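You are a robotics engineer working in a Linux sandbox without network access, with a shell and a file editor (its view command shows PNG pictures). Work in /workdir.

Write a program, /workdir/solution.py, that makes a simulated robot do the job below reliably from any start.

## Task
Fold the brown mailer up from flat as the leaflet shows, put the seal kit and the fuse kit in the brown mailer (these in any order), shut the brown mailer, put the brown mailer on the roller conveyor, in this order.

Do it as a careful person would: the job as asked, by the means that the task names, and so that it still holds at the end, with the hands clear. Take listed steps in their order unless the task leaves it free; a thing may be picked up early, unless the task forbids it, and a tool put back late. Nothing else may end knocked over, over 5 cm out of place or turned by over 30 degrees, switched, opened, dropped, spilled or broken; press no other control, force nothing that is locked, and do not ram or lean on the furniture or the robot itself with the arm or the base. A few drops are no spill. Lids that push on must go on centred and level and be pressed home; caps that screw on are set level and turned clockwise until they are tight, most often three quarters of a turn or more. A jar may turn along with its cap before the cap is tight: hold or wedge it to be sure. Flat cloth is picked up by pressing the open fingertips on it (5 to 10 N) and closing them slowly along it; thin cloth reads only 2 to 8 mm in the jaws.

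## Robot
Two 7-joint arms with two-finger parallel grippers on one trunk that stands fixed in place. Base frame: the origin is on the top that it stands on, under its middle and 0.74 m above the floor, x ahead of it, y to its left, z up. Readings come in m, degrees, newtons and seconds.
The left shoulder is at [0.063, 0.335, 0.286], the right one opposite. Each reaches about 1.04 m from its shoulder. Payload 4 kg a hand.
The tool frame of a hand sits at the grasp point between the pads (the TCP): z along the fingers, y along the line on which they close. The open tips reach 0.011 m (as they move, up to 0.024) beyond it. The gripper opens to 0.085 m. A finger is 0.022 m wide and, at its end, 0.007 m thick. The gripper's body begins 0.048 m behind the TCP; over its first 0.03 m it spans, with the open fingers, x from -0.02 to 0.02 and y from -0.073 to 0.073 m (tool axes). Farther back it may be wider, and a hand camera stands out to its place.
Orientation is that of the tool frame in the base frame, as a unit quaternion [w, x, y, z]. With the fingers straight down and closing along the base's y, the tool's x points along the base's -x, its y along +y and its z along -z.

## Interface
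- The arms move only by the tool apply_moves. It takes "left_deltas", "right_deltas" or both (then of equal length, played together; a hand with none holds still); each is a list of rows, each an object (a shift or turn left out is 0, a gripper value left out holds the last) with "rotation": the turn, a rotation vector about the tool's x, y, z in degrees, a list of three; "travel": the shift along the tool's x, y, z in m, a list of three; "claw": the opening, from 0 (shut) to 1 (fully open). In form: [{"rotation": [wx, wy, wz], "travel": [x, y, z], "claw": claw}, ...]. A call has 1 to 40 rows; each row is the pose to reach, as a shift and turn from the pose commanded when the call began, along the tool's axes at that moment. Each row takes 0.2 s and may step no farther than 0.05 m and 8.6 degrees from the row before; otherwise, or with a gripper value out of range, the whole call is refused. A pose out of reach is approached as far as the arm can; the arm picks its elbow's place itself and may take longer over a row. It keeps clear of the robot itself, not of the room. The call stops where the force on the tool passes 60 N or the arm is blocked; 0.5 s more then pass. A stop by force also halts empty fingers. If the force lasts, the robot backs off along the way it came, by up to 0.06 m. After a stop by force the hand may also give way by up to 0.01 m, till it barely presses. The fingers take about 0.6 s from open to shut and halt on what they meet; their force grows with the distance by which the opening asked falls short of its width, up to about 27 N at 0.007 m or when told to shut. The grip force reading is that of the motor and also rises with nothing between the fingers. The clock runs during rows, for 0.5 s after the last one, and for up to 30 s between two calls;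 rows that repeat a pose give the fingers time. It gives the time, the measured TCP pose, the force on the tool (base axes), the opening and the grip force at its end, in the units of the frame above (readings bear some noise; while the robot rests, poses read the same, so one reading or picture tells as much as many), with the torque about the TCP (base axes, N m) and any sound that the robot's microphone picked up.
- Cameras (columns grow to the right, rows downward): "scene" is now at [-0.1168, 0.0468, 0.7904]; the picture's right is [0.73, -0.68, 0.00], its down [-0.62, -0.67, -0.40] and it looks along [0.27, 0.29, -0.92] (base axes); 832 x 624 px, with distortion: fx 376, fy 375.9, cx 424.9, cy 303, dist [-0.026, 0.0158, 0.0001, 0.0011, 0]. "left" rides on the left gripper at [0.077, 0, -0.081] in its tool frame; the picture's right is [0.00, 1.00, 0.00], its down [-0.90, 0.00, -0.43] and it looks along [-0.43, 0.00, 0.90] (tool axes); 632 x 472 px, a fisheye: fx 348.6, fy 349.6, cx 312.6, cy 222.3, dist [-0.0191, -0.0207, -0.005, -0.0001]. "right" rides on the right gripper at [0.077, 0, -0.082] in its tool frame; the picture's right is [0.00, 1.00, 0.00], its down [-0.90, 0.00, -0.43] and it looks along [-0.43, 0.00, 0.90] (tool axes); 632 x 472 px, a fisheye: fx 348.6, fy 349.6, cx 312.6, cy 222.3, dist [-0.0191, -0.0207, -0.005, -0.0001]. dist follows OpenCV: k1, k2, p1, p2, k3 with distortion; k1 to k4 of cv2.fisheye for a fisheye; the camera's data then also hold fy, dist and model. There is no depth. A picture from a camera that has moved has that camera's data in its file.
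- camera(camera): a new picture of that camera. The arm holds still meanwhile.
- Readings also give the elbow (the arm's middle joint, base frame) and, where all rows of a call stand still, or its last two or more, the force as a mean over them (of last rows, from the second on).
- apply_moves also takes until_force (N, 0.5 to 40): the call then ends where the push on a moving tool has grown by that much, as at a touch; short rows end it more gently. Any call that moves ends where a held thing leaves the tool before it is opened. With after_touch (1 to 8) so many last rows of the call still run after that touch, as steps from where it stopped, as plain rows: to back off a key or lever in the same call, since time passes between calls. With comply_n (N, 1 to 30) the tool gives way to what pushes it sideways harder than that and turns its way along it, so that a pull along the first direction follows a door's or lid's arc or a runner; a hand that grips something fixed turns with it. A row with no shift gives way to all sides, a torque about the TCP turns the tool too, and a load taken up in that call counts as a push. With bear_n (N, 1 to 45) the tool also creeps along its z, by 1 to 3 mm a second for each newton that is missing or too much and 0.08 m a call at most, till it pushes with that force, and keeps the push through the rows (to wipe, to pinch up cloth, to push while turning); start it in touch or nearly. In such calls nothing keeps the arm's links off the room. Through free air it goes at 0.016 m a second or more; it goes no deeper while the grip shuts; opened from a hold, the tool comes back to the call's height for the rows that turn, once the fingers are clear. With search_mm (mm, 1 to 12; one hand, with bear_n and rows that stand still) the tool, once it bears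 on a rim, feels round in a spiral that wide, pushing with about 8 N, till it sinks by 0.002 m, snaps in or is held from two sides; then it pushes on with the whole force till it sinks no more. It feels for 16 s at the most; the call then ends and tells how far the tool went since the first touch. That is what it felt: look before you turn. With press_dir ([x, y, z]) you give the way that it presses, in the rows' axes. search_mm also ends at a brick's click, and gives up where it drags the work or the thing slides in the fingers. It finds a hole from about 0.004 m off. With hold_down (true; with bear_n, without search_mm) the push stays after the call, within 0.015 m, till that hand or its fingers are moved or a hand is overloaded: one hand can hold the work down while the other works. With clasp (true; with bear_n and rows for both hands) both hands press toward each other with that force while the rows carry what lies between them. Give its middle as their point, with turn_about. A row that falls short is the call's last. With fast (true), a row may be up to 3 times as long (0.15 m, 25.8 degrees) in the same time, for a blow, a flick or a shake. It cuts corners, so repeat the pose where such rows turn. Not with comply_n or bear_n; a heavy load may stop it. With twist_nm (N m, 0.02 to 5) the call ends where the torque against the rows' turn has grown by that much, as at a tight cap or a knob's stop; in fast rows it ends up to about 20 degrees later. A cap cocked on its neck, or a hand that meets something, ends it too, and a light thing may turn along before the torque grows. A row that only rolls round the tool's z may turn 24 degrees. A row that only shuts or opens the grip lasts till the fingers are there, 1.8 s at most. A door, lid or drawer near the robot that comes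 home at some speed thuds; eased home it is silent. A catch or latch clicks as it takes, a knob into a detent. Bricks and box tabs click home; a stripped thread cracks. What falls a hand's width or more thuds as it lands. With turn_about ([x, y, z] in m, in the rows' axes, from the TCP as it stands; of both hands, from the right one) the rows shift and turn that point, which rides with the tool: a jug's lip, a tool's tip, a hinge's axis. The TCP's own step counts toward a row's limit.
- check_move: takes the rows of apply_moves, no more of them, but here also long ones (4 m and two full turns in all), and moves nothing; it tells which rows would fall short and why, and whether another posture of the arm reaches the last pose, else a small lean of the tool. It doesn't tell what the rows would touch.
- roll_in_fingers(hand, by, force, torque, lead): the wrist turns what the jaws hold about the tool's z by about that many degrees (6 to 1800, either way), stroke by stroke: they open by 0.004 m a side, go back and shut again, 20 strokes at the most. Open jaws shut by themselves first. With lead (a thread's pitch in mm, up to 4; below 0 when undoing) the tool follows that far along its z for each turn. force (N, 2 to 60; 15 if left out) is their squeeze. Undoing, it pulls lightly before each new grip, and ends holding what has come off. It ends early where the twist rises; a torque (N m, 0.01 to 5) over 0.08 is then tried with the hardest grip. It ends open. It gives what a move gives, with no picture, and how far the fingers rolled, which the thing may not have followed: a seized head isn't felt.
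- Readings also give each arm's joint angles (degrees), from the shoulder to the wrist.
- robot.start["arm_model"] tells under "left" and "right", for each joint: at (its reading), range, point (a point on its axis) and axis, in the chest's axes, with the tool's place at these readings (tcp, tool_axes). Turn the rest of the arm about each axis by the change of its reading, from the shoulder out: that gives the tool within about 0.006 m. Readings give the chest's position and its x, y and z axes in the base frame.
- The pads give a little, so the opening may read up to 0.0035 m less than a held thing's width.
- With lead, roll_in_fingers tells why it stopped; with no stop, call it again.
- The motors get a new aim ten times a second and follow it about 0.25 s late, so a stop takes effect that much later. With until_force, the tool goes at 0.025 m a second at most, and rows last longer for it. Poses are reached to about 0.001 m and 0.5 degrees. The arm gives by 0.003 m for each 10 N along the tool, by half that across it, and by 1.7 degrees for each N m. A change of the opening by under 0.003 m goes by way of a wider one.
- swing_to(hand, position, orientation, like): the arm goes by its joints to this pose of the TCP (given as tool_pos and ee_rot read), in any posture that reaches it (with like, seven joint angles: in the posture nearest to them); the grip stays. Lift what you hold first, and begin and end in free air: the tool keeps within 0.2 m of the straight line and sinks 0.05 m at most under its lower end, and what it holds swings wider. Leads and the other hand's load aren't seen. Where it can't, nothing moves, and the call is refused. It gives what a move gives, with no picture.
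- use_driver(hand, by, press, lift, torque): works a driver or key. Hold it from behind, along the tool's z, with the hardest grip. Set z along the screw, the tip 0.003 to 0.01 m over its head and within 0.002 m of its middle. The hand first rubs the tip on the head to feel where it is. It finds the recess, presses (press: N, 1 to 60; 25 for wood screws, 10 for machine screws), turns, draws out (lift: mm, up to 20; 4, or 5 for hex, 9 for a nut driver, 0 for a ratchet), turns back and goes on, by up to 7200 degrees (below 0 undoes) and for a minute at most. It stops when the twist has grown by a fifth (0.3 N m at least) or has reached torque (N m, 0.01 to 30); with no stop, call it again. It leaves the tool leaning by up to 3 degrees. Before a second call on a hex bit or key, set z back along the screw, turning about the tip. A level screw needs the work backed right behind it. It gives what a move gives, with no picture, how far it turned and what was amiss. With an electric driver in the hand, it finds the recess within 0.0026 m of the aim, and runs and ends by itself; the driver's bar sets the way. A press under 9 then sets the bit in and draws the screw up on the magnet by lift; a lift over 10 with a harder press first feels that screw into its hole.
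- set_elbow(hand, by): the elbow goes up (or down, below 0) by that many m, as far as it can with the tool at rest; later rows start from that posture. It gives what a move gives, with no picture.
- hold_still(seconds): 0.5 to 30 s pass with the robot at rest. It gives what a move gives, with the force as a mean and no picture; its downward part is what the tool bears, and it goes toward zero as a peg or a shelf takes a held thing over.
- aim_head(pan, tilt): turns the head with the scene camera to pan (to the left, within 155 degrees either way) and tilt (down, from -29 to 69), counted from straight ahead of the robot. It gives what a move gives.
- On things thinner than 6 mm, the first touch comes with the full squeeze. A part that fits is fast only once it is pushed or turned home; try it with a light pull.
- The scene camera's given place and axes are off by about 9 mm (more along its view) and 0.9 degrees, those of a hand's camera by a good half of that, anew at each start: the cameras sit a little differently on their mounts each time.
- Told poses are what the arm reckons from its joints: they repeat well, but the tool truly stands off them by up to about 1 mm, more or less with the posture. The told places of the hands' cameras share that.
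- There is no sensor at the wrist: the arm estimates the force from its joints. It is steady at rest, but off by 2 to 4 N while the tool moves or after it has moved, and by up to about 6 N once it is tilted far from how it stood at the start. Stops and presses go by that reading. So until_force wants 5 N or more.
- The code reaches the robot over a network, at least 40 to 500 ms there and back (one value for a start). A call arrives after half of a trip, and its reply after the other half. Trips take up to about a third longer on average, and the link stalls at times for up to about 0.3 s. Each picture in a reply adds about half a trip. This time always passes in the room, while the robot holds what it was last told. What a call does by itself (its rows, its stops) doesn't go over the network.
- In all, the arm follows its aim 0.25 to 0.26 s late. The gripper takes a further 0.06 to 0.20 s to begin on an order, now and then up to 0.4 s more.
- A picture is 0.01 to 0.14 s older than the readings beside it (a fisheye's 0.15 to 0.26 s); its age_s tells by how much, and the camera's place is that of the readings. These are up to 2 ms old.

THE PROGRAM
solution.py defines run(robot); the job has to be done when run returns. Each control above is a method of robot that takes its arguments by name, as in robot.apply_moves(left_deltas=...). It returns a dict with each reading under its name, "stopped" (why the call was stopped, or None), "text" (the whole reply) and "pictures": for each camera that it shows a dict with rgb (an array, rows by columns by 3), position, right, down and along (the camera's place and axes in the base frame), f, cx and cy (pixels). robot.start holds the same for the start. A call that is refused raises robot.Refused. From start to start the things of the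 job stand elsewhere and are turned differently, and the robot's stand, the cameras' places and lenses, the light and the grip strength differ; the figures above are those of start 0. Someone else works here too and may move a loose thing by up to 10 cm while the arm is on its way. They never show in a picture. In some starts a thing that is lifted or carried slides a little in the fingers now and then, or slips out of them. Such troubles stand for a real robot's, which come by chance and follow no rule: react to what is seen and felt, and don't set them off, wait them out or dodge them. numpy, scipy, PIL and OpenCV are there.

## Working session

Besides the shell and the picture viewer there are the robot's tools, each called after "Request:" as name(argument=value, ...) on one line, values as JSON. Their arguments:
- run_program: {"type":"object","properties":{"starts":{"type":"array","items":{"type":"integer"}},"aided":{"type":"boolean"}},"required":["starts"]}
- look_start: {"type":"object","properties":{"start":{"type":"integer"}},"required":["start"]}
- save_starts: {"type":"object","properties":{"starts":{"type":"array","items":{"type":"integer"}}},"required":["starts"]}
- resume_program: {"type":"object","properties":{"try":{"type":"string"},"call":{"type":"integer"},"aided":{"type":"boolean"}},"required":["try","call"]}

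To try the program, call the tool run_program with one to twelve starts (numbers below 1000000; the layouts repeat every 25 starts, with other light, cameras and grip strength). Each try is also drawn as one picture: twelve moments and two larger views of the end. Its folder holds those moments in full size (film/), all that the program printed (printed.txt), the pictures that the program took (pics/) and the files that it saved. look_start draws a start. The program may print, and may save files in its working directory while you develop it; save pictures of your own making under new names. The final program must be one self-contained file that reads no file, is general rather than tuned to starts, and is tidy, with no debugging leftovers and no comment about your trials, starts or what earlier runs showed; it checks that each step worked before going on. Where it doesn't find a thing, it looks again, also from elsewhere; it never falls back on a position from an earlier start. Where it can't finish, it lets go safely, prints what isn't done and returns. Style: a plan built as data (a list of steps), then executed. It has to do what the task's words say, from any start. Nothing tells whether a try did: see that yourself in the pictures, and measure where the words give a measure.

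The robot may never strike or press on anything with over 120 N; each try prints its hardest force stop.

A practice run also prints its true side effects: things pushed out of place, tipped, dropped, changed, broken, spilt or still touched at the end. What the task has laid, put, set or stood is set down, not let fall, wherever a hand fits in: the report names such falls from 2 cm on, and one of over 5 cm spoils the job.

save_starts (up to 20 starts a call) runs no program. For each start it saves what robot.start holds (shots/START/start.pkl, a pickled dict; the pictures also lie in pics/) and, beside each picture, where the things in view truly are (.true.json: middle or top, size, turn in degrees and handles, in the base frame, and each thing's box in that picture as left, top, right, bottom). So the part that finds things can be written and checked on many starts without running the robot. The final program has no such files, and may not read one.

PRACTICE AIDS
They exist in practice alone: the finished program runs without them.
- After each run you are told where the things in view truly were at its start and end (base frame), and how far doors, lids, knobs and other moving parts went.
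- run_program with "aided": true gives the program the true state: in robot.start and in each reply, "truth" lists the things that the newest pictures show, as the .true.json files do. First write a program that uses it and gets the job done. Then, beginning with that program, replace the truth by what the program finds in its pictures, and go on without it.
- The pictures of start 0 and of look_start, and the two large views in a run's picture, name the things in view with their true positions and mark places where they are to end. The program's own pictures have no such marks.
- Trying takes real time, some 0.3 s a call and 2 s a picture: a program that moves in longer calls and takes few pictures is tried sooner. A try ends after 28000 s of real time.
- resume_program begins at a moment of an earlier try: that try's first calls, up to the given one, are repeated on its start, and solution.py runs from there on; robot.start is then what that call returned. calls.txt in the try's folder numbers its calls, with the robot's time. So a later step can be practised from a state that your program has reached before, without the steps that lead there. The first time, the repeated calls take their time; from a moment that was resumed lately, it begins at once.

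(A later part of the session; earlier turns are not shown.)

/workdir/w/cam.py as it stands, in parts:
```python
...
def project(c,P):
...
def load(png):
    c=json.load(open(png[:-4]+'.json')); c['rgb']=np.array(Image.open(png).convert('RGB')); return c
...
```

```bash
cd /workdir; cat s/d_pack.py s/dev.py s/exp.py
```

```text
# ---------------------------------------------------------------- moving things

class Grip(NamedTuple):
    """A way to take a kit across its width, with the camera toward its x: the lean and the shift along the kit."""
    hand: str
    lean: float
    shift: float

    def pose(self, kit, base, gap):
        """The hand's pose for a kit whose underside is at the height `base`."""
        height = base + 0.007 + FINGER_HALF_WIDTH * 0.6 * abs(np.sin(np.radians(self.lean)))
        return tip_at(kit.point(self.shift, 0, height), kit.down(X, self.lean), gap / OPENING)


def kit_path(grip, kit, target, width, base, height):
    """The poses that lift a kit to `height`, carry it straight over and lower it to just above `base`."""
    over = [grip.pose(kit.toward(target, t), height, width) for t in np.linspace(0, 1, 7)]
    return [grip.pose(kit, 0, width), *over, grip.pose(target, base + 0.012, width)]


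def choose_grip(kit, width, targets, leans, shifts, base, height):
    """The grip, the kit's heading and the target that leave most room all the way."""
    def merit(choice):
        grip = choice[0]
        room = path_leeway(grip.hand, kit_path(*choice, width + 0.02, base, height))
        return min(0.025, room) - abs(grip.lean) / 5000 - abs(grip.shift) / 4 - abs(wrap(choice[1].yaw - choice[2].yaw)) / 1e5

    grips = [Grip(*choice) for choice in itertools.product(HANDS, leans, shifts)]
    best = max(itertools.product(grips, (kit, kit.child(0, 0, 180)), targets), key=merit)
    print('grip', best[0], round(merit(best), 3))
    return best


def move_kit(arms, grip, kit, target, width, base, height):
    hand = grip.hand
    start, *path = (pose.opened(0) for pose in kit_path(grip, kit, target, width, base, height))
    ready = start.opened((width + 0.02) / OPENING)
    arms.move(hand, ready.shifted(0.04 * UP))
    arms.move(hand, ready, step=0.01)
    arms.move(hand, start, pause=2)
    expect(abs(arms.width(hand) - width) < 0.006, "the kit is not between the fingers")
    expect(not arms.play({hand: arms.rows(hand, path, step=0.018)}), "the kit slipped from the fingers")
    arms.feel(hand, path[-1].shifted(-0.018 * UP), 5)
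    print('put: above', round(arms.measured(hand).p[2] - path[-1].p[2] + 0.012, 4), arms.force(hand))
    loose = arms.aim[hand].shifted(0.001 * UP).opened((width + 0.005) / OPENING)
    arms.move(hand, loose, pause=3)
    arms.move(hand, loose.shifted(0.1 * UP), step=0.015)


def drag(arms, hand, spot, shift):
    """Presses on the flat blank and draws it along; it follows by a bit under half of the stroke."""
    tools = [Frame(0, 0, yaw).down(X, lean) for yaw in range(0, 360, 45) for lean in (0, -20)]
    tool = max(tools, key=lambda t: min(0.03, path_leeway(hand, [tip_at(spot + k * shift, t, 0) for k in np.linspace(0, 1, 4)])) - t[2, 2] / 20)
    start = tip_at(spot, tool, 0)
    arms.travel(hand, start.shifted(0.02 * UP))
    expect(arms.feel(hand, start.shifted(-0.005 * UP)), "the fingers did not meet the blank")
    pose = arms.aim[hand]
    arms.play({hand: arms.rows(hand, [pose, pose.shifted(shift)], step=0.008)}, bear_n=8, press_dir=(tool.T @ -UP).tolist())
    arms.move(hand, arms.aim[hand].shifted(0.05 * UP))


def clasping(box, base, toward, hand, squeeze):
    """The pose of a hand against its end of the shut mailer; the hand that is farther from the conveyor leans far out."""
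    side = -SIGN[hand]
    tool = turn(box.way(-1, 0, 0), 28) @ box.down(-side * X, side * (42 if side == toward else 6))
    return tip_at(box.point(side * (FLOOR_X + CARD / 2 - squeeze), 0, base + 0.034), tool, 0.55, FINGER_HALF_WIDTH)


def carry_to_conveyor(arms, box, goal, toward):
    """Clasps the mailer by its ends, lifts it round the arm's foot and sets it down on the rollers."""
    def both(*waypoints, step=0.015):
        count = [int(np.hypot(np.hypot(a[0].x - b[0].x, a[0].y - b[0].y), a[1] - b[1]) / step + abs(a[2] - b[2]) / 0.002) + 1
                 for a, b in zip(waypoints, waypoints[1:])]
        states = [(a[0].toward(b[0], t), a[1] + t * (b[1] - a[1]), a[2] + t * (b[2] - a[2]))
                  for a, b, n in zip(waypoints, waypoints[1:], count) for t in np.arange(1, n + 1) / n]
        return {hand: [clasping(frame, base, toward, hand, squeeze) for frame, base, squeeze in states] for hand in HANDS}

    for hand in HANDS:
        arms.travel(hand, clasping(box, 0.08, toward, hand, -0.02))
        arms.move(hand, clasping(box, 0, toward, hand, -0.02))
    tight = 0.006
    arms.play(both((box, 0, -0.02), (box, 0, tight), (box, 0, tight)))
    DEBUG('clasp', *HANDS)
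    via = [Frame(0.29, 0.12 * toward, box.yaw), Frame(0.3, 0.4 * toward, goal.yaw)]
    arms.play(both((box, 0, tight), (box, 0.03, tight), step=0.005))
    DEBUG('lifted', *HANDS)
    arms.play(both((box, 0.03, tight), (box, 0.18, tight), (via[0], 0.2, tight), (via[1], 0.2, tight), (goal._replace(x=max(goal.x, 0.2)), 0.16, tight),
                   (goal, 0.1, tight), (goal, 0.075, tight)))
    DEBUG('over', *HANDS)
    touched = arms.play(both((goal, 0.075, tight), (goal, 0.03, tight), step=0.002), until_force=6)
    DEBUG('down', *HANDS)
    expect(touched, "the mailer did not meet the conveyor")
    base = np.mean([arms.aim[hand].p[2] - clasping(goal, 0, toward, hand, 0).p[2] for hand in HANDS])
    arms.play({hand: arms.rows(hand, [arms.aim[hand].shifted(goal.way(-SIGN[hand] * 0.025, 0, 0))], step=0.002) for hand in HANDS})
    arms.play({hand: arms.rows(hand, [clasping(goal, base + 0.1, toward, hand, -0.03)]) for hand in HANDS})


np.set_printoptions(suppress=True,precision=4,linewidth=200)
SHORT={'brown mailer ':'','left ':'L','right ':'R',' wall':'','front':'F','back':'B',' ear':'e','outer':'o','inner':'i','lid wing':'w','tuck flap':'tuck',' top':'t'}
DEV={'known':{}}
def truth(cams):
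    arms=DEV['arms']; d={}
    for c in cams:
        r=arms.robot.camera(camera=c); t=r.get('truth',[])
        DEV.setdefault('shots',[]).append((c,round(arms.reading['time']),{k:v for k,v in r['pictures'][c].items() if k!='rgb'},t)); __import__('pickle').dump(DEV['shots'],open('shots.pkl','wb'))
        if isinstance(t,dict): t=t.get('things',t)
        for x in t: d[x['name']]=x
    return d
def DEBUG(tag,*hands,cams=None):
    arms=DEV['arms']
    if DEV.get('mock'): return
    t=f"{tag} t={arms.reading['time']:.0f}"
    for h in hands:
        t+=f" |{h[0]} e={((arms.measured(h).p-arms.aim[h].p)*1000).round().astype(int)} F={arms.force(h).round().astype(int)} w={arms.width(h)}"
    d=truth(cams or hands[:1] or ('scene',)); m=d.get('brown mailer',{}); t+=f" | {m.get('centre')} {m.get('yaw')}"
    if m.get('tilt'): t+=f" tilt {m['tilt']}"
    for n,x in sorted(d.items()):
        if 'mailer' in n and 'now' in x:
            for a,c in SHORT.items(): n=n.replace(a,c)
            if abs(DEV['known'].get(n,0)-x['now'])>0.7: t+=f" {n}={x['now']:.0f}"; DEV['known'][n]=x['now']
    print(t.replace(', 0.002]',']').replace('wallt','t')); return d
def true_frame(cams,name='brown mailer'):
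    for c in cams:
        m=truth((c,)).get(name)
        if m: return Frame(*m['centre'][:2],m['yaw'])
def begin(robot):
    arms=DEV['arms']=Arms(robot); note=arms.note
    def noisy(reply):
        for k,v in reply.items():
            if 'reach' in k or 'clear' in k or k=='heard': print('  !',round(reply.get('time',0)),k[:30],str(v)[:110],reply.get('stopped') or '')
        return note(reply)
    arms.note=noisy
    return arms
S1=Frame(0.19,0,-46); S2=Frame(0.19,0,-134); S3=Frame(0.2,0,-90); MID=Frame(0.205,0,-90)
def S4(m): return Frame(0.2,-0.04*m,-90+30*m)
KITS={'fuse kit':0.046,'seal kit':0.052}
PARK={1:[(0.165,-0.262),(0.175,-0.34)],-1:[(0.175,0.345),(0.30,0.345)]}
def hold_far(arms,box,hand,side): press_down(arms,hand,box.point(-0.04*side,0,CARD),box.down(-side*X,-10*side),0)
def free(arms,worker): arms.rest(worker); let_go(arms,OTHER[worker]); arms.rest(OTHER[worker])
def s_front(arms,box,hand):
    press_down(arms,OTHER[hand],*front_wall_hold(box),30); raise_front_wall(arms,box,hand); DEBUG('front',hand); free(arms,hand)
def s_back(arms,box,hand='left'):
    press_down(arms,OTHER[hand],box.point(0,-0.018,CARD),box.down(-Y,0,-15),1,30); raise_back_wall(arms,box,hand); DEBUG('back',hand); free(arms,hand)
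def s_slide(arms,box,stops): hand=slide(arms,box,stops); arms.rest(hand); DEBUG('slid')
def s_side(arms,box,side,ears,roll):
    hand='right' if side>0 else 'left'
    press_down(arms,OTHER[hand],box.point((-0.04 if roll else -0.02)*side,0.01,CARD),box.down(-side*X-0.75*Y,(-6 if roll else 0)*side,4),0)
    if ears: fold_ears(arms,box,hand,side); DEBUG('ears',hand)
    if roll:
        raise_side(arms,box,hand,side); DEBUG('up',hand); roll_side(arms,box,hand,side); DEBUG('roll',hand); latch_side(arms,box,hand,side)
    free(arms,hand)
def lid_now(box): DEBUG('w'); return Lid(box,DEV['known'].get('lid',-41)+DEV['known'].get('B',88)-90)
def s_tuck(arms,box,side=-1):
    hand='left' if side>0 else 'right'
    crease_tuck(arms,lid_now(box),hand,side); DEBUG('tuck free',hand); arms.rest(hand); arms.rest(OTHER[hand])
def s_wing(arms,box,side):
    lid=lid_now(box); hand='right' if side>0 else 'left'
    press_down(arms,OTHER[hand],box.point(-0.035*side,-0.016,CARD),box.down(-side*X+0.2*Y,-7*side,-2),0); crease_wing(arms,lid,hand,side); DEBUG('wing free',hand); free(arms,hand)
def s_kit(arms,find,width,targets,base,into):
    for _ in range(3):
        height=0.085 if into else 0.03
        grip,kit,target=choose_grip(find(),width,targets,*(((0,),(0,)) if into else ((0,-15,15,-30,30,-42),(0,-0.02,0.02))),base,height); arms.rest(OTHER[grip.hand],75)
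        arms.travel(grip.hand,grip.pose(kit,0.1,width+0.02))
        try: return move_kit(arms,grip,kit,target,width,base,height)
        except Trouble as e:
            print('RETRY',e); arms.move(grip.hand,arms.aim[grip.hand].shifted(0.1*UP)); arms.rest(grip.hand)
def s_shut(arms,box,m):
    lid=lid_now(box); holder='right' if m>0 else 'left'; hand=OTHER[holder]; tool=box.down(m*X,29*m,24)
    press_down(arms,holder,box.point(m*0.0845,-0.01,0.0625)+tool@vec(FINGER_HALF_WIDTH,0,0),tool,0,20); shut_lid(arms,lid,hand,m); DEBUG('shut',hand); free(arms,hand); DEBUG('end')
def s_park(arms,m,find):
    order=sorted(KITS,key=lambda n:find(n).y*m)
    for n,spot in zip(order,PARK[m][::-1]): s_kit(arms,lambda:find(n),KITS[n],[Frame(*spot,y) for y in (0,180)],0,False)
    for h in HANDS: arms.rest(h)
def s_drag(arms,goal):
    for _ in range(8):
        box=true_frame(('scene',)); need=vec(goal[0]-box.x,goal[1]-box.y,0); print('drag',box)
        if front_wall_room(box,'left')>0.015: break
        shift=need/0.45; shift*=min(1,0.16/np.linalg.norm(shift))
        hand='right' if box.y>0 else 'left'; drag(arms,hand,box.point(0,0,CARD)-0.27*shift,shift); arms.rest(hand)
    return box
def look(n='brown mailer'): return true_frame(('scene','left','right'),n)
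def probe(arms):
    box=look(); hand='left'; print(box)
    press_down(arms,'right',*front_wall_hold(box),30)
    mv=arms.move
    def slow(h,*poses,**k):
        for p in poses:
            mv(h,p,**k)
            if arms.aim[h].tip[2]<0.045 and (box.axes.T@(arms.aim[h].tip-box.point(0,0,0)))[1]>-0.13:
                d=truth(('left',)); f=d.get('brown mailer front wall',{}); print('tip',(box.axes.T@(arms.measured(h).tip-box.point(0,0,0))*1000).round(1),'e',(box.axes.T@(arms.measured(h).p-arms.aim[h].p)*1000).round(1),'F',(box.axes.T@arms.force(h)).round(),'H',(box.axes.T@arms.force('right')).round(),(arms.measured('right').tip*1000).round(1),f.get('now'),f.get('centre'),arms.width(h))
    flap = Flap(arms, hand, box.child(0, -FLOOR_Y), WALL)
    arms.move=slow; flap.get_under()
    arms.move(hand, *[flap.lifting(*(polar(a, WALL) + vec(0, CARD / 2)), min(22, 0.6 * (a - 10)), (a - 10) / 30, 0.009) for a in range(20, 41, 10)], step=0.004, twist=3)
def run(robot):
    arms=begin(robot); m=1
    if 50<arms.reading['time']<200: return probe(arms)
    if arms.reading['time']>900: return close(arms,m,(0.135,0.575))
    conv=truth(('scene',))['roller conveyor']['top']
    s_park(arms,m,look)
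    box=s_drag(arms,(0.215,0.14))
    s_front(arms,box,'left')
    s_slide(arms,look(),[Frame(0.21,0.03,20),S1]); s_back(arms,look()); DEBUG('S')
    s_side(arms,look(),1,1,0); DEBUG('S')
    s_slide(arms,look(),[MID,S2]); s_side(arms,look(),-1,1,1); DEBUG('S')
    s_slide(arms,look(),[MID,S1]); s_side(arms,look(),1,0,1); DEBUG('S')
    s_slide(arms,look(),[S3]); late(arms,m,conv)
def late(arms,m,conv):
    s_tuck(arms,look()); s_wing(arms,look(),1); s_wing(arms,look(),-1); DEBUG('S')
    finish(arms,m,conv)
def finish(arms,m,conv):
    box=look(); s_kit(arms,lambda:look('fuse kit'),0.046,[box.child(0,0.002,-90)],0.003,True)
    s_kit(arms,lambda:look('seal kit'),0.052,[box.child(0,0,0),box.child(0,0,180)],0.02,True)
    for h in HANDS: arms.rest(h)
    d=DEBUG('kits'); print([(n,d[n]['centre'],d[n]['yaw']) for n in KITS if n in d])
    close(arms,m,conv)
def close(arms,m,conv):
    s_shut(arms,look(),m)
    carry_to_conveyor(arms,look(),Frame(min(conv[0]+0.14,0.18),conv[1],-90),m)
    for h in HANDS: arms.rest(h)
    DEBUG('done',cams=('scene','left'))
```

```bash
cd /workdir; ls runs; ls runs/038_start21 runs/038_start21/pics runs/038_start21/film; cat w/cam.py; cat w/sheet.py; cat w/mock.py; cat w/m1.py; cat w/exp_views.py; ls shots/0 shots/0/pics; cat runs/038_start21/printed.txt
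```

```text
003_start2
004_start2
005_start6
006_start14
007_start8
008_start22
009_start22
010_start22
011_start22
012_start22
013_start22
014_start22
015_start22
016_start22
017_start22
018_start22
019_start22
020_start22
021_start22
022_start22
023_start22
024_start22
025_start22
026_start22
027_start22
028_start22
029_start22
030_start12
030_start2
030_start20
030_start5
031_start22
032_start12
032_start21
032_start22
033_start12
033_start14
033_start21
033_start22
034_start14
034_start21
034_start22
035_start14
036_start14
037_start21
038_start21
runs/038_start21:
calls.txt
film
film.png
pics
printed.txt
shots.pkl
solution.py

runs/038_start21/film:
00_987s.png
01_987s.png
02_987s.png
03_987s.png
04_1042s.png
05_1096s.png
06_1096s.png
07_1098s.png
08_1098s.png
09_1156s.png
10_1161s.png
11_1161s.png

runs/038_start21/pics:
480_scene.json
480_scene.png
481_scene.json
481_scene.png
482_scene.json
482_scene.png
496_left.json
496_left.png
499_left.json
499_left.png
501_left.json
501_left.png
503_left.json
503_left.png
505_left.json
505_left.png
507_left.json
507_left.png
510_left.json
510_left.png
512_left.json
512_left.png
514_left.json
514_left.png
516_left.json
516_left.png
518_left.json
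518_left.png
521_left.json
521_left.png
524_left.json
524_left.png
527_left.json
527_left.png
537_scene.json
537_scene.png
538_scene.json
538_scene.png
548_left.json
548_left.png
550_left.json
550_left.png
553_left.json
553_left.png
555_left.json
555_left.png
565_scene.json
565_scene.png
566_left.json
566_left.png
import numpy as np, cv2, json, pickle
from PIL import Image
def project(c,P):
    P=np.asarray(P,float); d=P-np.asarray(c['position'])
    x=d@np.asarray(c['right']); y=d@np.asarray(c['down']); z=d@np.asarray(c['along']); k=c['dist']
    if c['model']=='fisheye':
        r=np.hypot(x,y)+1e-12; t=np.arctan2(r,z); s=t*(1+k[0]*t**2+k[1]*t**4+k[2]*t**6+k[3]*t**8)/r; u,v=x*s,y*s; bad=t>1.25
    else:
        bad=z<0.02; z=np.where(bad,1,z); a,b=x/z,y/z; r2=a*a+b*b; g=1+k[0]*r2+k[1]*r2**2+k[4]*r2**3
        u=a*g+2*k[2]*a*b+k[3]*(r2+2*a*a); v=b*g+k[2]*(r2+2*b*b)+2*k[3]*a*b
    u=np.where(bad,-9,u)
    return np.stack([c['f']*u+c['cx'],c['fy']*v+c['cy']],-1)
def load(png):
    c=json.load(open(png[:-4]+'.json')); c['rgb']=np.array(Image.open(png).convert('RGB')); return c
def ortho(c,x0,x1,y0,y1,res,z=0):
    X,Y=np.meshgrid(np.arange(x1,x0,-res),np.arange(y1,y0,-res),indexing='ij')
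    uv=project(c,np.stack([X,Y,0*X+z],-1)).astype(np.float32)
    return cv2.remap(c['rgb'],uv[...,0],uv[...,1],cv2.INTER_CUBIC)
import sys,glob
from PIL import Image, ImageDraw
# usage: sheet.py run pattern [scale] [cols] [from] [to]
run=sorted(glob.glob(f'runs/{sys.argv[1]}*'))[-1]; fs=sorted(glob.glob(f'{run}/{sys.argv[2]}.png'))
sc=float(sys.argv[3]) if len(sys.argv)>3 else 1; cols=int(sys.argv[4]) if len(sys.argv)>4 else 3
if len(sys.argv)>5: fs=fs[int(sys.argv[5]):int(sys.argv[6]) if len(sys.argv)>6 else None]
w,h=int(632*sc),int(472*sc)
W=Image.new('RGB',(w*cols,h*((len(fs)+cols-1)//cols)))
for j,f in enumerate(fs):
    im=Image.open(f).convert('RGB').resize((w,h),Image.LANCZOS); ImageDraw.Draw(im).text((3,3),f.split('/')[-1],fill=(255,255,0)); W.paste(im,((j%cols)*w,(j//cols)*h))
W.save('w/a.png'); print(len(fs),W.size)
import sys,numpy as np,importlib.util
from scipy.spatial.transform import Rotation as Rot
sp=importlib.util.spec_from_file_location('S','/workdir/solution.py'); S=importlib.util.module_from_spec(sp); sp.loader.exec_module(S)
S.expect=lambda c,m:None; S.DEV['mock']=True
def board(b):  # leaflet of layout B, nearest case
    x,y,z,r=b.T; t=np.clip((x-0.345)*0.5+z*0.866,0,0.305); d=np.hypot(x-0.345-0.5*t,z-0.866*t)
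    return np.min(np.hypot(d,np.maximum(0,np.maximum(y-0.08,-0.42-y)))-r)
class Mock:
    Refused=RuntimeError
    def __init__(s):
        s.P={h:S.Pose(S.vec(.36,.46*S.SIGN[h],.34),S.axes(-S.UP,S.X),0) for h in S.HANDS}; s.t=0; s.start=s.reply(); s.log={}; s.q={}; s.where={}
    def reply(s,stop=None):
        r=dict(stopped=stop,time=s.t,text='',heard='click click')
        for h,p in s.P.items():
            x,y,z,w=Rot.from_matrix(p.axes).as_quat(); r.update({h+'_tool_pos':p.p,h+'_ee_rot':[w,x,y,z],h+'_width':max(.0097,p.claw*.085),h+'_force':[0,0,0]})
        return r
    def low(s,k,v):
        if v<s.log.get(k,9):
            s.log[k]=v; import traceback
            h='left' if k[0]=='l' else 'right'; s.where[k]=([f'{f.name}:{f.lineno}' for f in traceback.extract_stack() if 'solution' in f.filename and f.name not in('play','move')][-2:],s.P[h].tip.round(3))
    def check(s,hs):
        B={}
        for h,p in s.P.items():
            f=S.posture(h,p)
            if f is None: s.low(h[0]+'.reach',-1); return
            B[h]=S.arm_balls(h,p,f[1],f[2])
            if h in hs:
                m=S.JOINT_LIMITS-abs(f[0]); 
                for j in (3,5,6): s.low(f'{h[0]}.J{j+1}',m[j]/1000)
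                if h in s.q and abs(s.q[h]-f[0]).max()>100: s.low(h[0]+'.JUMP',-1)
                s.q[h]=f[0]; L=S.JOINT_LIMITS.copy(); S.JOINT_LIMITS+=999; s.low(h[0]+'.post',S.leeway(h,p)); S.JOINT_LIMITS[:]=L; s.low(h[0]+'.leaf',board(B[h]))
        a,b=B.values(); s.low('arms',(np.linalg.norm(a[:,None,:3]-b[None,:,:3],axis=2)-a[:,None,3]-b[None,:,3]).min())
    def apply_moves(s,left_deltas=None,right_deltas=None,until_force=None,**kw):
        D={h:d for h,d in (('left',left_deltas),('right',right_deltas)) if d}; P0=dict(s.P)
        for k in range(len(next(iter(D.values())))):
            for h,d in D.items():
                p=P0[h]; s.P[h]=S.Pose(p.p+p.axes@d[k]['travel'],p.axes@Rot.from_rotvec(np.radians(d[k]['rotation'])).as_matrix(),d[k]['claw'])
            s.t+=.2; s.check(D)
            if until_force and s.P[h].tip[2]<0.002: return s.reply('touch')
        return s.reply()
    def swing_to(s,hand,position,orientation,like=None):
        w,x,y,z=orientation; s.P[hand]=S.Pose(np.array(position),Rot.from_quat([x,y,z,w]).as_matrix(),s.P[hand].claw); s.q.pop(hand,0); s.t+=4; return s.reply()
    def hold_still(s,seconds): s.t+=seconds; return s.reply()
    def show(s,tag):
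        print(f'{tag:12s} t={s.t:4.0f}',' '.join(f'{k}={v*1000:.0f}' for k,v in sorted(s.log.items()) if v<(0.012 if '.J' in k else 0.035)))
        for k,v in sorted(s.log.items()):
            if v<0.004: print('      ',k,*s.where[k])
        s.log={}
from mock import *
F=S.Frame; m=Mock(); a=S.begin(m); a.note=S.Arms.note.__get__(a); board=None
import mock; mock.board=lambda b:1
for K in ({'seal kit':F(.292,-.174,-92),'fuse kit':F(.153,-.103,-75)},{'seal kit':F(.171,-.124,174),'fuse kit':F(.259,-.268,-109)}): S.s_park(a,1,K.get); m.show('park')
B=F(0.217,0.152,112); S.s_front(a,B,'left'); m.show('front')
S.s_slide(a,B,[F(0.21,0.03,20),S.S1]); m.show(f'slide')
S.s_back(a,S.S1); m.show('back'); M=S.MID
for A,B in ((S.S1,[M,S.S2]),(S.S2,[M,S.S1]),(S.S1,[S.S3])): S.s_slide(a,A,B); m.show(f'sl{B[-1].yaw}')
S.s_side(a,S.S1,1,1,0); m.show('ears+'); S.s_side(a,S.S1,1,0,1); m.show('roll+'); S.s_side(a,S.S2,-1,1,1); m.show('side-')
S.s_tuck(a,S.S3); m.show('tuck'); S.s_wing(a,S.S3,1); m.show('wing+'); S.s_wing(a,S.S3,-1); m.show('wing-')
for k in (1,):
  B=S.S3
  for (n,w),spot in zip(S.KITS.items(),S.PARK[k]): S.s_kit(a,lambda:F(*spot,0),w,[B,B.child(0,0,180)] if w>0.05 else [B.child(0,0,-90)],0.003,True); m.show('box kit')
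  for h in S.HANDS: a.rest(h)
  S.s_shut(a,B,k); m.show('shut')
  for g in ((0.125,0.575),(0.18,0.625)) if k>0 else ((0.18,-0.56),):
    S.carry_to_conveyor(a,B,F(*g,-90),k); m.show('carry')
    for h in S.HANDS: a.rest(h)
    m.log={}
def viewing(target, yaw, lean, height):
    tool = Frame(0, 0, yaw).down(X, lean)
    sight = tool @ unit(vec(-0.2, 0, 1))
    return Pose(target + sight * height / sight[2] - tool @ vec(0.077, 0, -0.081), tool, 0.0)
def run(robot):
    import pickle
    arms=begin(robot); box=true_frame(('scene',)); out=[]
    out.append(robot.start['pictures']['scene'])
    for hand in HANDS: arms.rest(hand)
    target=box.point(0,0.03,0)
    for hand in HANDS:
        ok=[]
        for yaw in range(0,360,15):
            for lean in (0,10,-10,20,-20):
                p=viewing(target,yaw,lean,0.39)
                if leeway(hand,p)>0.03: ok.append((yaw,p)); break
        print(hand,[y for y,_ in ok])
        best=max(itertools.combinations(ok,3),key=lambda c:min(abs(wrap(a[0]-b[0])) for a,b in itertools.combinations(c,2)))
        for yaw,p in best:
            arms.travel(hand,p); arms.wait(0.5); r=robot.camera(camera=hand); c=r['pictures'][hand]
            c=dict(c); c['name']=hand; c['tool']=tuple(arms.measured(hand)); c['truth']=r.get('truth'); out.append(c)
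        arms.rest(hand)
    r=robot.camera(camera='scene'); c=dict(r['pictures']['scene']); c['truth']=r.get('truth'); out.append(c)
    print(arms.reading['time'],[k for k in c])
    pickle.dump(out,open('views.pkl','wb'))
shots/0:
pics
start.pkl

shots/0/pics:
000_left.json
000_left.png
000_left.true.json
000_right.json
000_right.png
000_right.true.json
000_scene.json
000_scene.png
000_scene.true.json
w t=987 | [0.189, -0.001] -90.0
lid 56 t=1028 |l e=[ 0 -1  1] F=[2 0 2] w=0.0853 | [0.189, -0.001] -89.0 B=91 F=88 LFe=90 Lw=95 Lt=88 lid=53 Ri=91 Rw=94 Ro=90 Rt=88 tuck=74
tuck (56, 55, 0.034, 0) t=1030 |l e=[-1 -1  1] F=[-1 -1  3] w=0.0503 | [0.189, -0.001] -89.0 Li=91
tuck (57, 75, 0.034, 0) t=1033 |l e=[ 0 -1  0] F=[-1 -2  4] w=0.0629 | [0.189, -0.001] -89.0 lid=54 tuck=78
tuck (58, 95, 0.033, -3) t=1035 |l e=[-1 -1  0] F=[-2  0  2] w=0.0598 | [0.189, -0.001] -89.0 lid=56 tuck=96
tuck (58, 114, 0.031, -5) t=1037 |l e=[ 0 -1  1] F=[1 1 1] w=0.0513 | [0.189, -0.001] -89.0 lid=54 RFe=90 tuck=114
tuck (63, 112, 0.029, -5) t=1039 |l e=[ 0 -1  1] F=[1 0 4] w=0.0544 | [0.189, -0.001] -90.0 lid=59
tuck (69, 106, 0.026, -5) t=1042 |l e=[ 0 -1  1] F=[0 0 4] w=0.0612 | [0.189, -0.001] -90.0 lid=65 tuck=110
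lid 70 t=1043 |l e=[ 1 -1  1] F=[5 1 4] w=0.0765 | [0.189, 0.0] -89.0 tuck=103
lid 78 t=1045 |l e=[ 0 -1  1] F=[2 0 2] w=0.0598 | [0.187, 0.0] -88.0 lid=75 tuck=100
lid 86 t=1046 |l e=[ 0 -2  0] F=[ 2 -1  3] w=0.0524 | [0.187, 0.0] -88.0 lid=84 tuck=95
lid 92 t=1048 |l e=[ 0 -1  1] F=[-1  0  3] w=0.052 | [0.187, 0.0] -88.0 lid=90 tuck=89
lid free t=1060 |l e=[ 0 -1  1] F=[0 0 0] w=0.052 | [0.187, 0.001] -88.0
lid pressed t=1068 |l e=[0 0 0] F=[0 0 2] w=0.0 |r e=[  0   0 -21] F=[ 0 -3  1] w=0.0 | [0.187, 0.004] -88.0 lid=91 tuck=88
shut t=1076 |l e=[0 0 0] F=[0 0 0] w=0.0 | [0.187, 0.004] -88.0
end t=1098 | [0.187, 0.004] -88.0
clasp t=1119 |l e=[-1  6  0] F=[-1 14  2] w=0.0469 |r e=[ 0 -5  0] F=[  1 -20   3] w=0.0473 | [0.186, 0.005] -88.0 Lo=90
lifted t=1121 |l e=[-1  6  0] F=[-2 14 -1] w=0.0469 |r e=[ 0 -4 -1] F=[  2 -19   0] w=0.0473 | [0.185, 0.005, 0.031] -88.0
over t=1135 |l e=[2 6 1] F=[-2 11  2] w=0.0469 |r e=[ 0 -5 -2] F=[  1 -16   0] w=0.0473 | [0.181, 0.576, 0.077] -91.0 tilt 1
down t=1139 |l e=[0 0 0] F=[-1  1  4] w=0.0469 |r e=[0 0 0] F=[ 1 -6  2] w=0.0469 | [0.181, 0.576, 0.052] -90.0
done t=1161 | [0.181, 0.576, 0.052] -90.0
```

View /workdir/runs/038_start21/film.png

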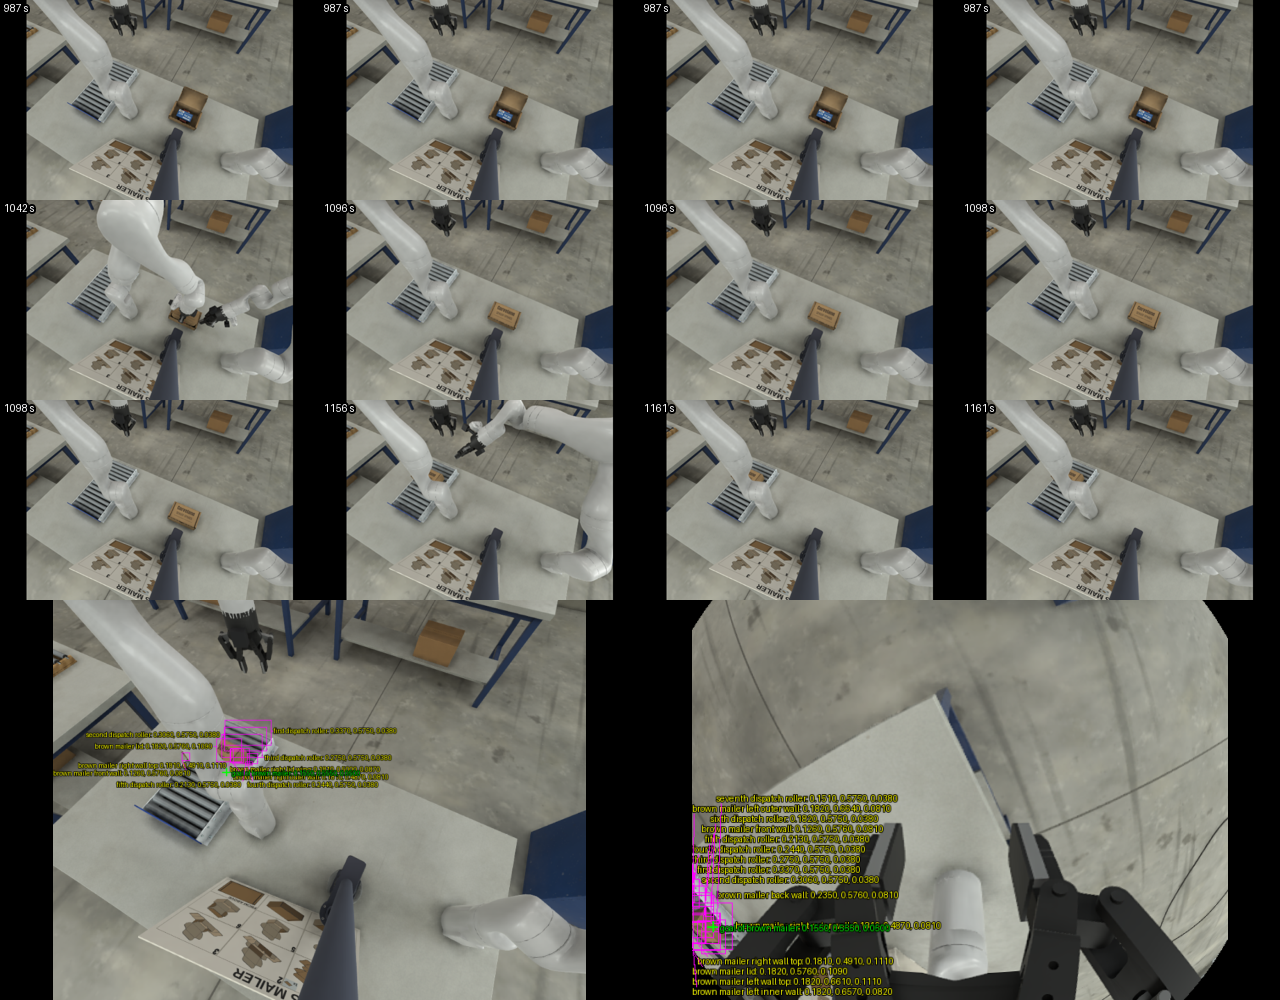

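```bash
cd /workdir; ls runs/034_start21/pics/*scene.png | wc -l; python3 w/sheet.py 034_start21 'pics/*scene' 0.63 4 0 20; python3 - <<'E'
import pickle
s=pickle.load(open('runs/034_start21/shots.pkl','rb')); print(len(s)); print([(c,t) for c,t,_,_ in s]); print(s[10][2]); 
for x in s[30][3]: print(x)
E
```

```text
35
20 (1592, 1485)
62
[('scene', 0), ('scene', 0), ('scene', 0), ('scene', 0), ('scene', 32), ('scene', 67), ('left', 133), ('scene', 149), ('scene', 181), ('scene', 181), ('left', 266), ('scene', 285), ('scene', 285), ('right', 345), ('scene', 367), ('scene', 367), ('scene', 397), ('scene', 397), ('left', 456), ('left', 491), ('left', 516), ('left', 522), ('left', 529), ('scene', 549), ('scene', 549), ('scene', 580), ('scene', 580), ('right', 637), ('right', 664), ('right', 668), ('right', 675), ('scene', 696), ('scene', 696), ('scene', 722), ('scene', 722), ('scene', 722), ('left', 733), ('right', 743), ('right', 746), ('right', 748), ('right', 758), ('scene', 771), ('scene', 771), ('right', 806), ('right', 808), ('right', 810), ('right', 818), ('right', 822), ('scene', 843), ('scene', 843), ('left', 879), ('left', 881), ('left', 883), ('left', 892), ('left', 896), ('scene', 916), ('scene', 916), ('scene', 916), ('scene', 948), ('scene', 987), ('scene', 987), ('left', 1025)]
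{'position': array([0.4857, 0.3116, 0.2167]), 'right': array([ 0.741 , -0.6716,  0.0047]), 'down': array([-0.2499, -0.2692,  0.9301]), 'along': array([-0.6233, -0.6904, -0.3672]), 'f': 348.6, 'cx': 312.6, 'cy': 222.3, 'fy': 349.6, 'dist': array([-0.0191, -0.0207, -0.005 , -0.0001]), 'model': 'fisheye', 'age_s': 0.234}
{'name': 'brown mailer', 'centre': [0.191, 0.0, 0.002], 'size': [0.176, 0.108, 0.003], 'yaw': -46.0, 'tilt': 0, 'foot_top_z': [0.0, 0.003]}
{'name': 'seal kit', 'centre': [0.165, -0.262, 0.009], 'size': [0.095, 0.052, 0.017], 'yaw': 180.0, 'tilt': 0, 'foot_top_z': [0.0, 0.017]}
{'name': 'brown mailer inside', 'top': [0.194, 0.003, 0.003], 'size': [0.132, 0.081], 'yaw': -46.0}
{'name': 'fuse kit', 'centre': [0.175, -0.341, 0.009], 'size': [0.08, 0.046, 0.017], 'yaw': 180.0, 'tilt': 0, 'foot_top_z': [0.0, 0.017]}
{'name': 'brown mailer right wall top', 'centre': [0.25, -0.061, 0.061], 'moves': 'turns', 'axis': [-0.72, -0.7, 0.0], 'pivot': [0.253, -0.064, 0.061], 'now': 88.5, 'shut_open': [90.0, 0.0]}
{'name': 'brown mailer left inner wall', 'centre': [0.134, 0.059, 0.032], 'handles': [[0.135, 0.058, 0.01]], 'moves': 'turns', 'axis': [0.72, 0.7, 0.0], 'pivot': [0.134, 0.059, 0.061], 'now': 90.8, 'shut_open': [90.0, 0.0]}
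{'name': 'brown mailer left outer wall', 'centre': [0.129, 0.064, 0.031], 'moves': 'turns', 'axis': [0.72, 0.7, 0.0], 'pivot': [0.129, 0.063, 0.002], 'now': 89.5, 'shut_open': [90.0, 0.0]}
{'name': 'brown mailer left back ear', 'centre': [0.155, 0.084, 0.031], 'handles': [[0.141, 0.071, 0.029]], 'moves': 'turns', 'axis': [0.05, 0.05, 1.0], 'pivot': [0.172, 0.1, 0.032], 'now': 89.4, 'shut_open': [90.0, 0.0]}
{'name': 'brown mailer right inner wall', 'centre': [0.248, -0.059, 0.032], 'handles': [[0.248, -0.058, 0.01]], 'moves': 'turns', 'axis': [-0.72, -0.7, 0.0], 'pivot': [0.248, -0.059, 0.061], 'now': 91.4, 'shut_open': [90.0, 0.0]}
{'name': 'brown mailer right outer wall', 'centre': [0.253, -0.063, 0.031], 'moves': 'turns', 'axis': [-0.72, -0.7, 0.0], 'pivot': [0.252, -0.063, 0.002], 'now': 89.5, 'shut_open': [90.0, 0.0]}
{'name': 'brown mailer right front ear', 'centre': [0.228, -0.082, 0.03], 'handles': [[0.241, -0.07, 0.027]], 'moves': 'turns', 'axis': [-0.01, -0.01, 1.0], 'pivot': [0.211, -0.099, 0.032], 'now': 89.5, 'shut_open': [90.0, 0.0]}
{'name': 'brown mailer left wall top', 'centre': [0.132, 0.061, 0.061], 'moves': 'turns', 'axis': [0.72, 0.7, 0.0], 'pivot': [0.129, 0.064, 0.061], 'now': 88.5, 'shut_open': [90.0, 0.0]}
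{'name': 'brown mailer left front ear', 'centre': [0.11, 0.04, 0.03], 'handles': [[0.123, 0.053, 0.027]], 'moves': 'turns', 'axis': [0.01, 0.01, -1.0], 'pivot': [0.093, 0.023, 0.032], 'now': 89.5, 'shut_open': [90.0, 0.0]}
{'name': 'brown mailer back wall', 'centre': [0.231, 0.039, 0.031], 'moves': 'turns', 'axis': [0.7, -0.72, 0.0], 'pivot': [0.23, 0.038, 0.002], 'now': 85.9, 'shut_open': [90.0, 0.0]}
{'name': 'brown mailer right back ear', 'centre': [0.273, -0.039, 0.031], 'handles': [[0.26, -0.052, 0.029]], 'moves': 'turns', 'axis': [-0.05, -0.05, -1.0], 'pivot': [0.29, -0.022, 0.032], 'now': 89.4, 'shut_open': [90.0, 0.0]}
{'name': 'brown mailer front wall', 'centre': [0.152, -0.038, 0.031], 'moves': 'turns', 'axis': [-0.7, 0.72, 0.0], 'pivot': [0.152, -0.037, 0.002], 'now': 88.9, 'shut_open': [90.0, 0.0]}
```

```bash
cd /workdir; python3 - <<'E'
import glob,cv2,numpy as np
fs=sorted(glob.glob('runs/034_start21/pics/*scene.png'))
sel=[fs[i] for i in (0,5,6,7,9,11,13,15,17,19,21,24,26,28,31,33)]
ims=[]
for f in sel:
    im=cv2.imread(f)[220:480,370:630]; im=cv2.resize(im,None,fx=1.5,fy=1.5,interpolation=cv2.INTER_CUBIC); cv2.putText(im,f[-13:-10],(5,15),0,0.5,(0,255,255)); ims.append(im)
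cv2.imwrite('w/a.png',np.vstack([np.hstack(ims[i:i+4]) for i in range(0,16,4)]))
E
```

```text
(no output)
```

View /workdir/w/a.png

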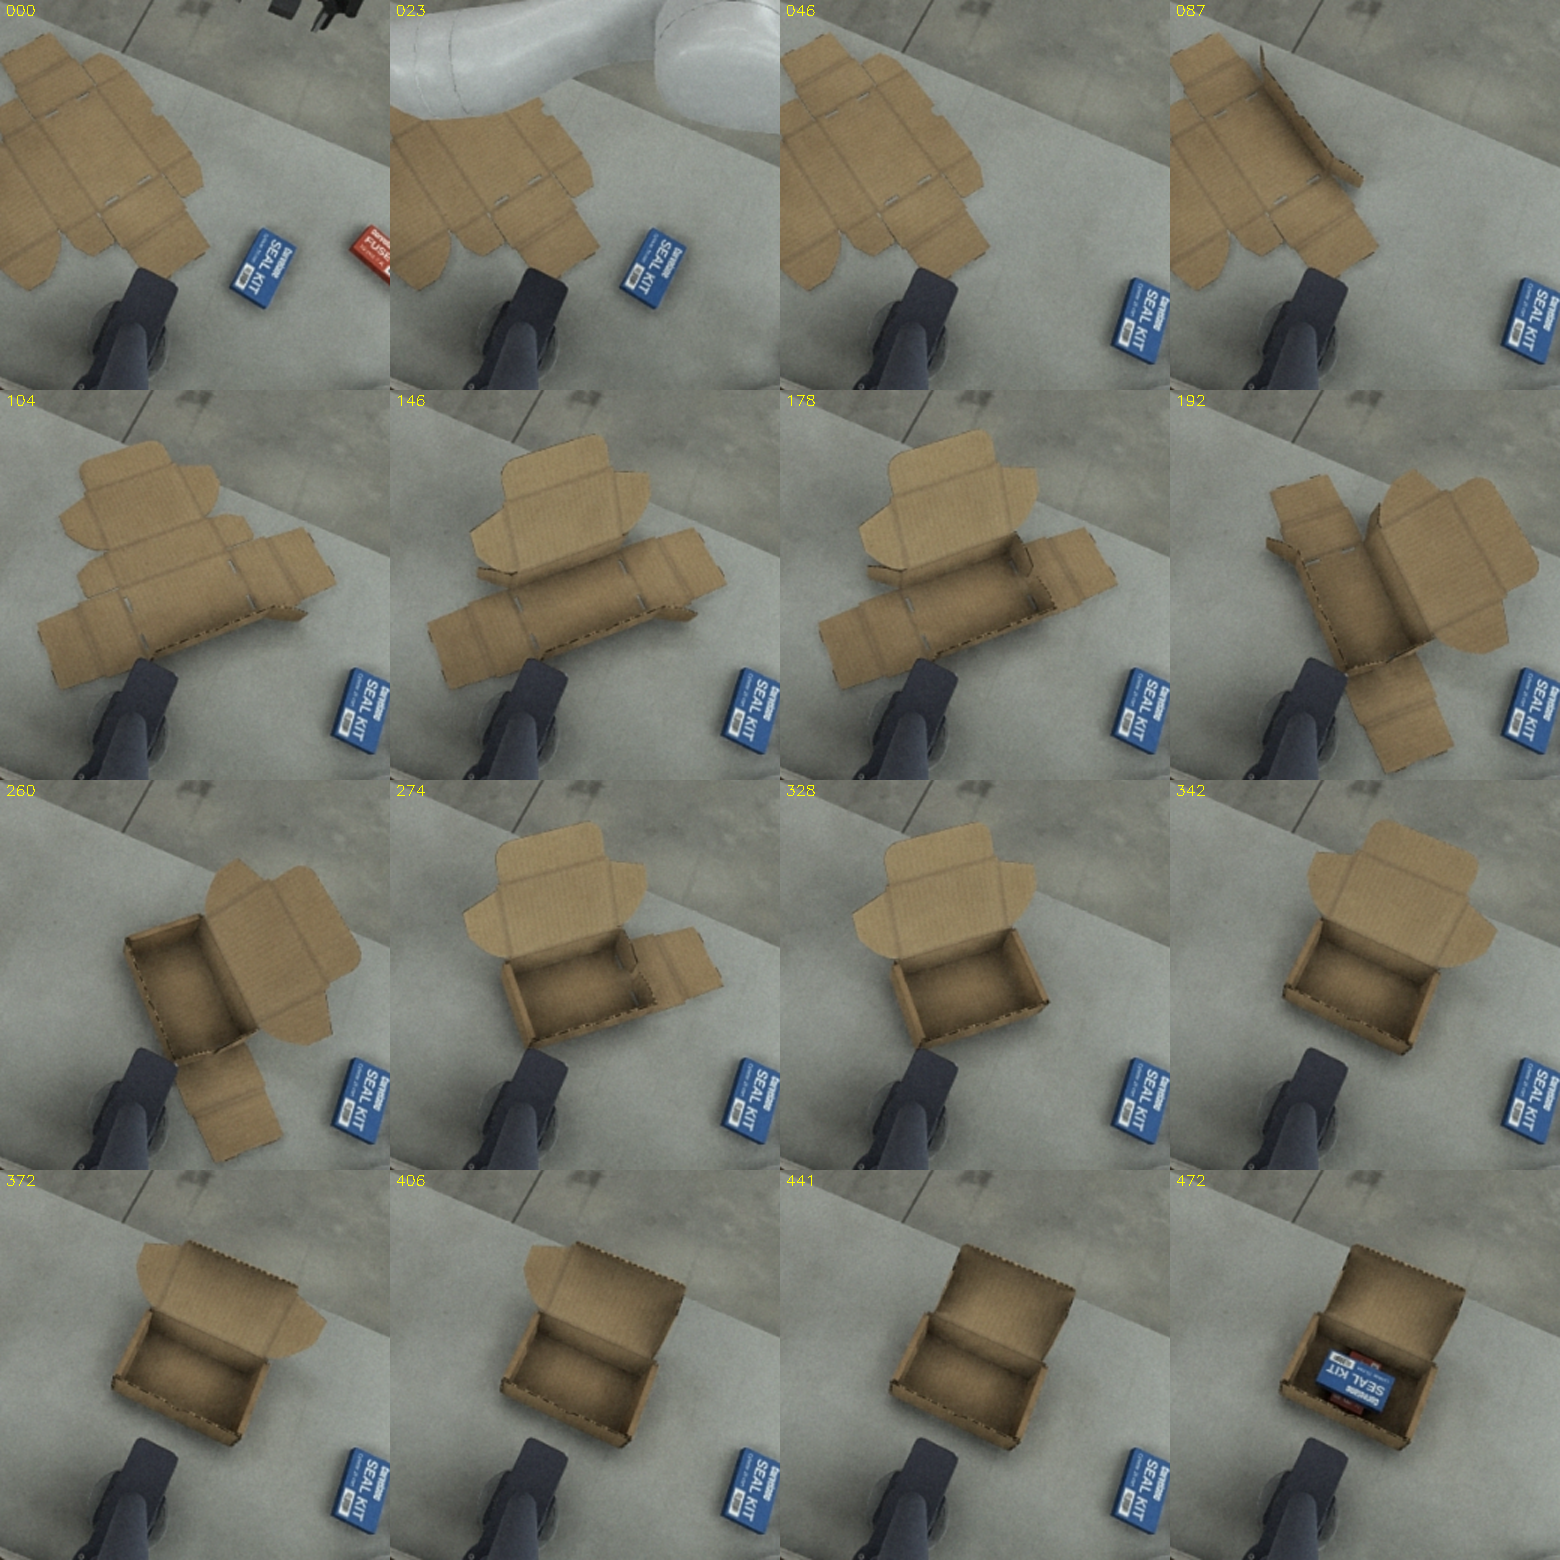

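```bash
cd /workdir
python3 - <<'E'
import sys; sys.path.insert(0,'w')
from cam import *
np.set_printoptions(suppress=True,precision=2,linewidth=200)
for s in range(25):
    c=load(f'shots/{s}/pics/000_scene.png'); T={t['name']:t for t in json.load(open(f'shots/{s}/pics/000_scene.true.json'))['things']} if isinstance(json.load(open(f'shots/{s}/pics/000_scene.true.json')),dict) else {t['name']:t for t in json.load(open(f'shots/{s}/pics/000_scene.true.json'))}
    st=pickle.load(open(f'shots/{s}/start.pkl','rb'))
    im=c['rgb'].astype(float); g=np.median(im.reshape(-1,3),0)
    out=f"{s:2d} {st['head pan, tilt']} cam {np.array(c['position'])} f {c['f']:.0f} med {g}"
    for n in ('brown mailer','seal kit','fuse kit'):
        if n in T:
            u,v=project(c,T[n]['centre']).astype(int); r=12 if n[0]=='b' else 9; p=im[v-r:v+r,u-r:u+r].reshape(-1,3)
            k=p/g; 
            if n[0]=='b': out+=f" B {np.median(p,0)}"
            else:
                d=(k[:,2]-k[:,0]) if n[0]=='s' else (k[:,0]-k[:,1]); out+=f" {n[0]} {p[d>=np.percentile(d,70)].mean(0).round()}"
        else: out+=' -'+n
    print(out)
print(st.keys())
E
```

```text
 0 [47.2, 66.6] cam [-0.12  0.05  0.79] f 376 med [130. 135. 135.] B [144. 129. 102.] s [ 62. 100. 155.] f [147.  71.  61.]
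 1 [31.3, 61.4] cam [-0.1   0.04  0.8 ] f 379 med [136. 142. 142.] B [150. 135. 106.] s [ 58. 100. 161.] f [164.  76.  63.]
 2 [-32.7, 66.9] cam [-0.11 -0.03  0.79] f 363 med [147. 132. 125.] B [162. 126.  92.] s [ 66.  94. 140.] f [176.  72.  56.]
 3 [-43.3, 68.2] cam [-0.12 -0.04  0.79] f 436 med [135. 129. 124.] B [146. 122.  92.] s [ 62.  88. 129.] f [166.  92.  80.]
 4 [32.1, 69.9] cam [-0.11  0.03  0.79] f 327 med [142. 149. 148.] B [151. 135. 105.] s [ 62. 101. 156.] f [179.  98.  87.]
 5 [44.2, 67.7] cam [-0.12  0.04  0.79] f 417 med [141. 140. 136.] B [141.5 119.   90. ] s [ 55.  92. 148.] f [161.  68.  54.]
 6 [44.7, 68.8] cam [-0.12  0.04  0.79] f 330 med [126. 131. 129.] B [127.5 112.   86. ] s [ 46.  82. 133.] f [150.  75.  63.]
 7 [33.3, 63.4] cam [-0.1   0.04  0.79] f 324 med [162. 159. 149.] B [172. 146. 107.] s [ 80. 120. 173.] f [185.  85.  66.]
 8 [51.1, 64.4] cam [-0.12  0.05  0.79] f 350 med [118. 124. 126.] B [126. 115.  91.] s [ 44.  84. 142.] f [135.  73.  65.]
 9 [42.1, 68.1] cam [-0.11  0.04  0.79] f 394 med [138. 147. 150.] B [146. 133. 108.] s [ 53.  97. 162.] f [176.  87.  75.]
10 [37.2, 67.5] cam [-0.11  0.04  0.79] f 411 med [137. 134. 130.] B [151. 126.  95.] s [ 55.  90. 142.] f [153.  68.  54.]
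11 [32.0, 63.5] cam [-0.1   0.04  0.79] f 338 med [149. 156. 153.] B [155. 140. 107.] s [ 61. 108. 171.] f [183.  86.  71.]
12 [33.4, 65.4] cam [-0.11  0.04  0.79] f 383 med [190. 196. 192.] B [209. 189. 147.] s [ 84. 141. 220.] f [238. 123. 104.]
13 [39.0, 68.8] cam [-0.11  0.04  0.79] f 362 med [151. 154. 149.] B [160. 140. 106.] s [ 68. 110. 168.] f [186.  94.  79.]
14 [27.1, 59.1] cam [-0.09  0.03  0.8 ] f 339 med [151. 150. 145.] B [167. 143. 108.] s [ 68. 109. 169.] f [184.  90.  75.]
15 [38.4, 68.8] cam [-0.11  0.04  0.79] f 419 med [145. 144. 139.] B [146. 126.  94.] s [ 66. 107. 161.] f [177.  82.  66.]
16 [36.5, 68.8] cam [-0.11  0.04  0.79] f 354 med [127. 127. 123.] B [138. 117.  89.] s [ 58.  92. 142.] f [148.  69.  57.]
17 [49.8, 68.1] cam [-0.12  0.05  0.79] f 369 med [135. 127. 114.] B [146. 117.  82.] s [ 48.  77. 114.] f [168.  68.  49.]
18 [36.5, 58.3] cam [-0.1   0.04  0.8 ] f 330 med [137. 125. 112.] B [149. 115.  81.] s [ 65.  90. 128.] f [170.  72.  54.]
19 [-31.3, 68.8] cam [-0.11 -0.03  0.79] f 447 med [146. 152. 151.] B [161. 145. 114.] s [ 55.  95. 154.] f [175.  83.  68.]
20 [47.1, 68.8] cam [-0.12  0.04  0.79] f 408 med [145. 146. 146.] B [161. 141. 111.] s [ 60. 100. 163.] f [165.  76.  64.]
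21 [27.5, 62.9] cam [-0.1   0.03  0.79] f 390 med [127. 127. 120.] B [140. 122.  89.] s [ 51.  87. 135.] f [163.  75.  59.]
22 [36.7, 63.2] cam [-0.1   0.04  0.79] f 433 med [128. 128. 124.] B [140. 120.  91.] s [ 55.  89. 139.] f [157.  71.  58.]
23 [37.3, 68.8] cam [-0.11  0.04  0.79] f 436 med [146. 138. 131.] B [159. 132.  97.] s [ 66.  97. 144.] f [159.  68.  52.]
24 [30.0, 65.4] cam [-0.1   0.03  0.79] f 330 med [149. 144. 147.] B [172. 144. 117.] s [ 71. 106. 167.] f [176.  84.  74.]
dict_keys(['stopped', 'text', 'time', 'left_tool_pos', 'left_ee_rot', 'left_force', 'left_torque', 'left_width', 'left_gripper_force', 'left_joint angles', 'left_elbow', 'right_tool_pos', 'right_ee_rot', 'right_force', 'right_torque', 'right_width', 'right_gripper_force', 'right_joint angles', 'right_elbow', 'chest position', 'chest axes', 'head pan, tilt', 'pictures', 'arm_model'])
```

```bash
cd /workdir; python3 - <<'E'
import cv2,numpy as np
ims=[cv2.imread(f'shots/{s}/pics/000_scene.png') for s in (2,3,19,12)]
cv2.imwrite('w/a.png',np.vstack([np.hstack(ims[:2]),np.hstack(ims[2:])]))
E
```

```text
(no output)
```

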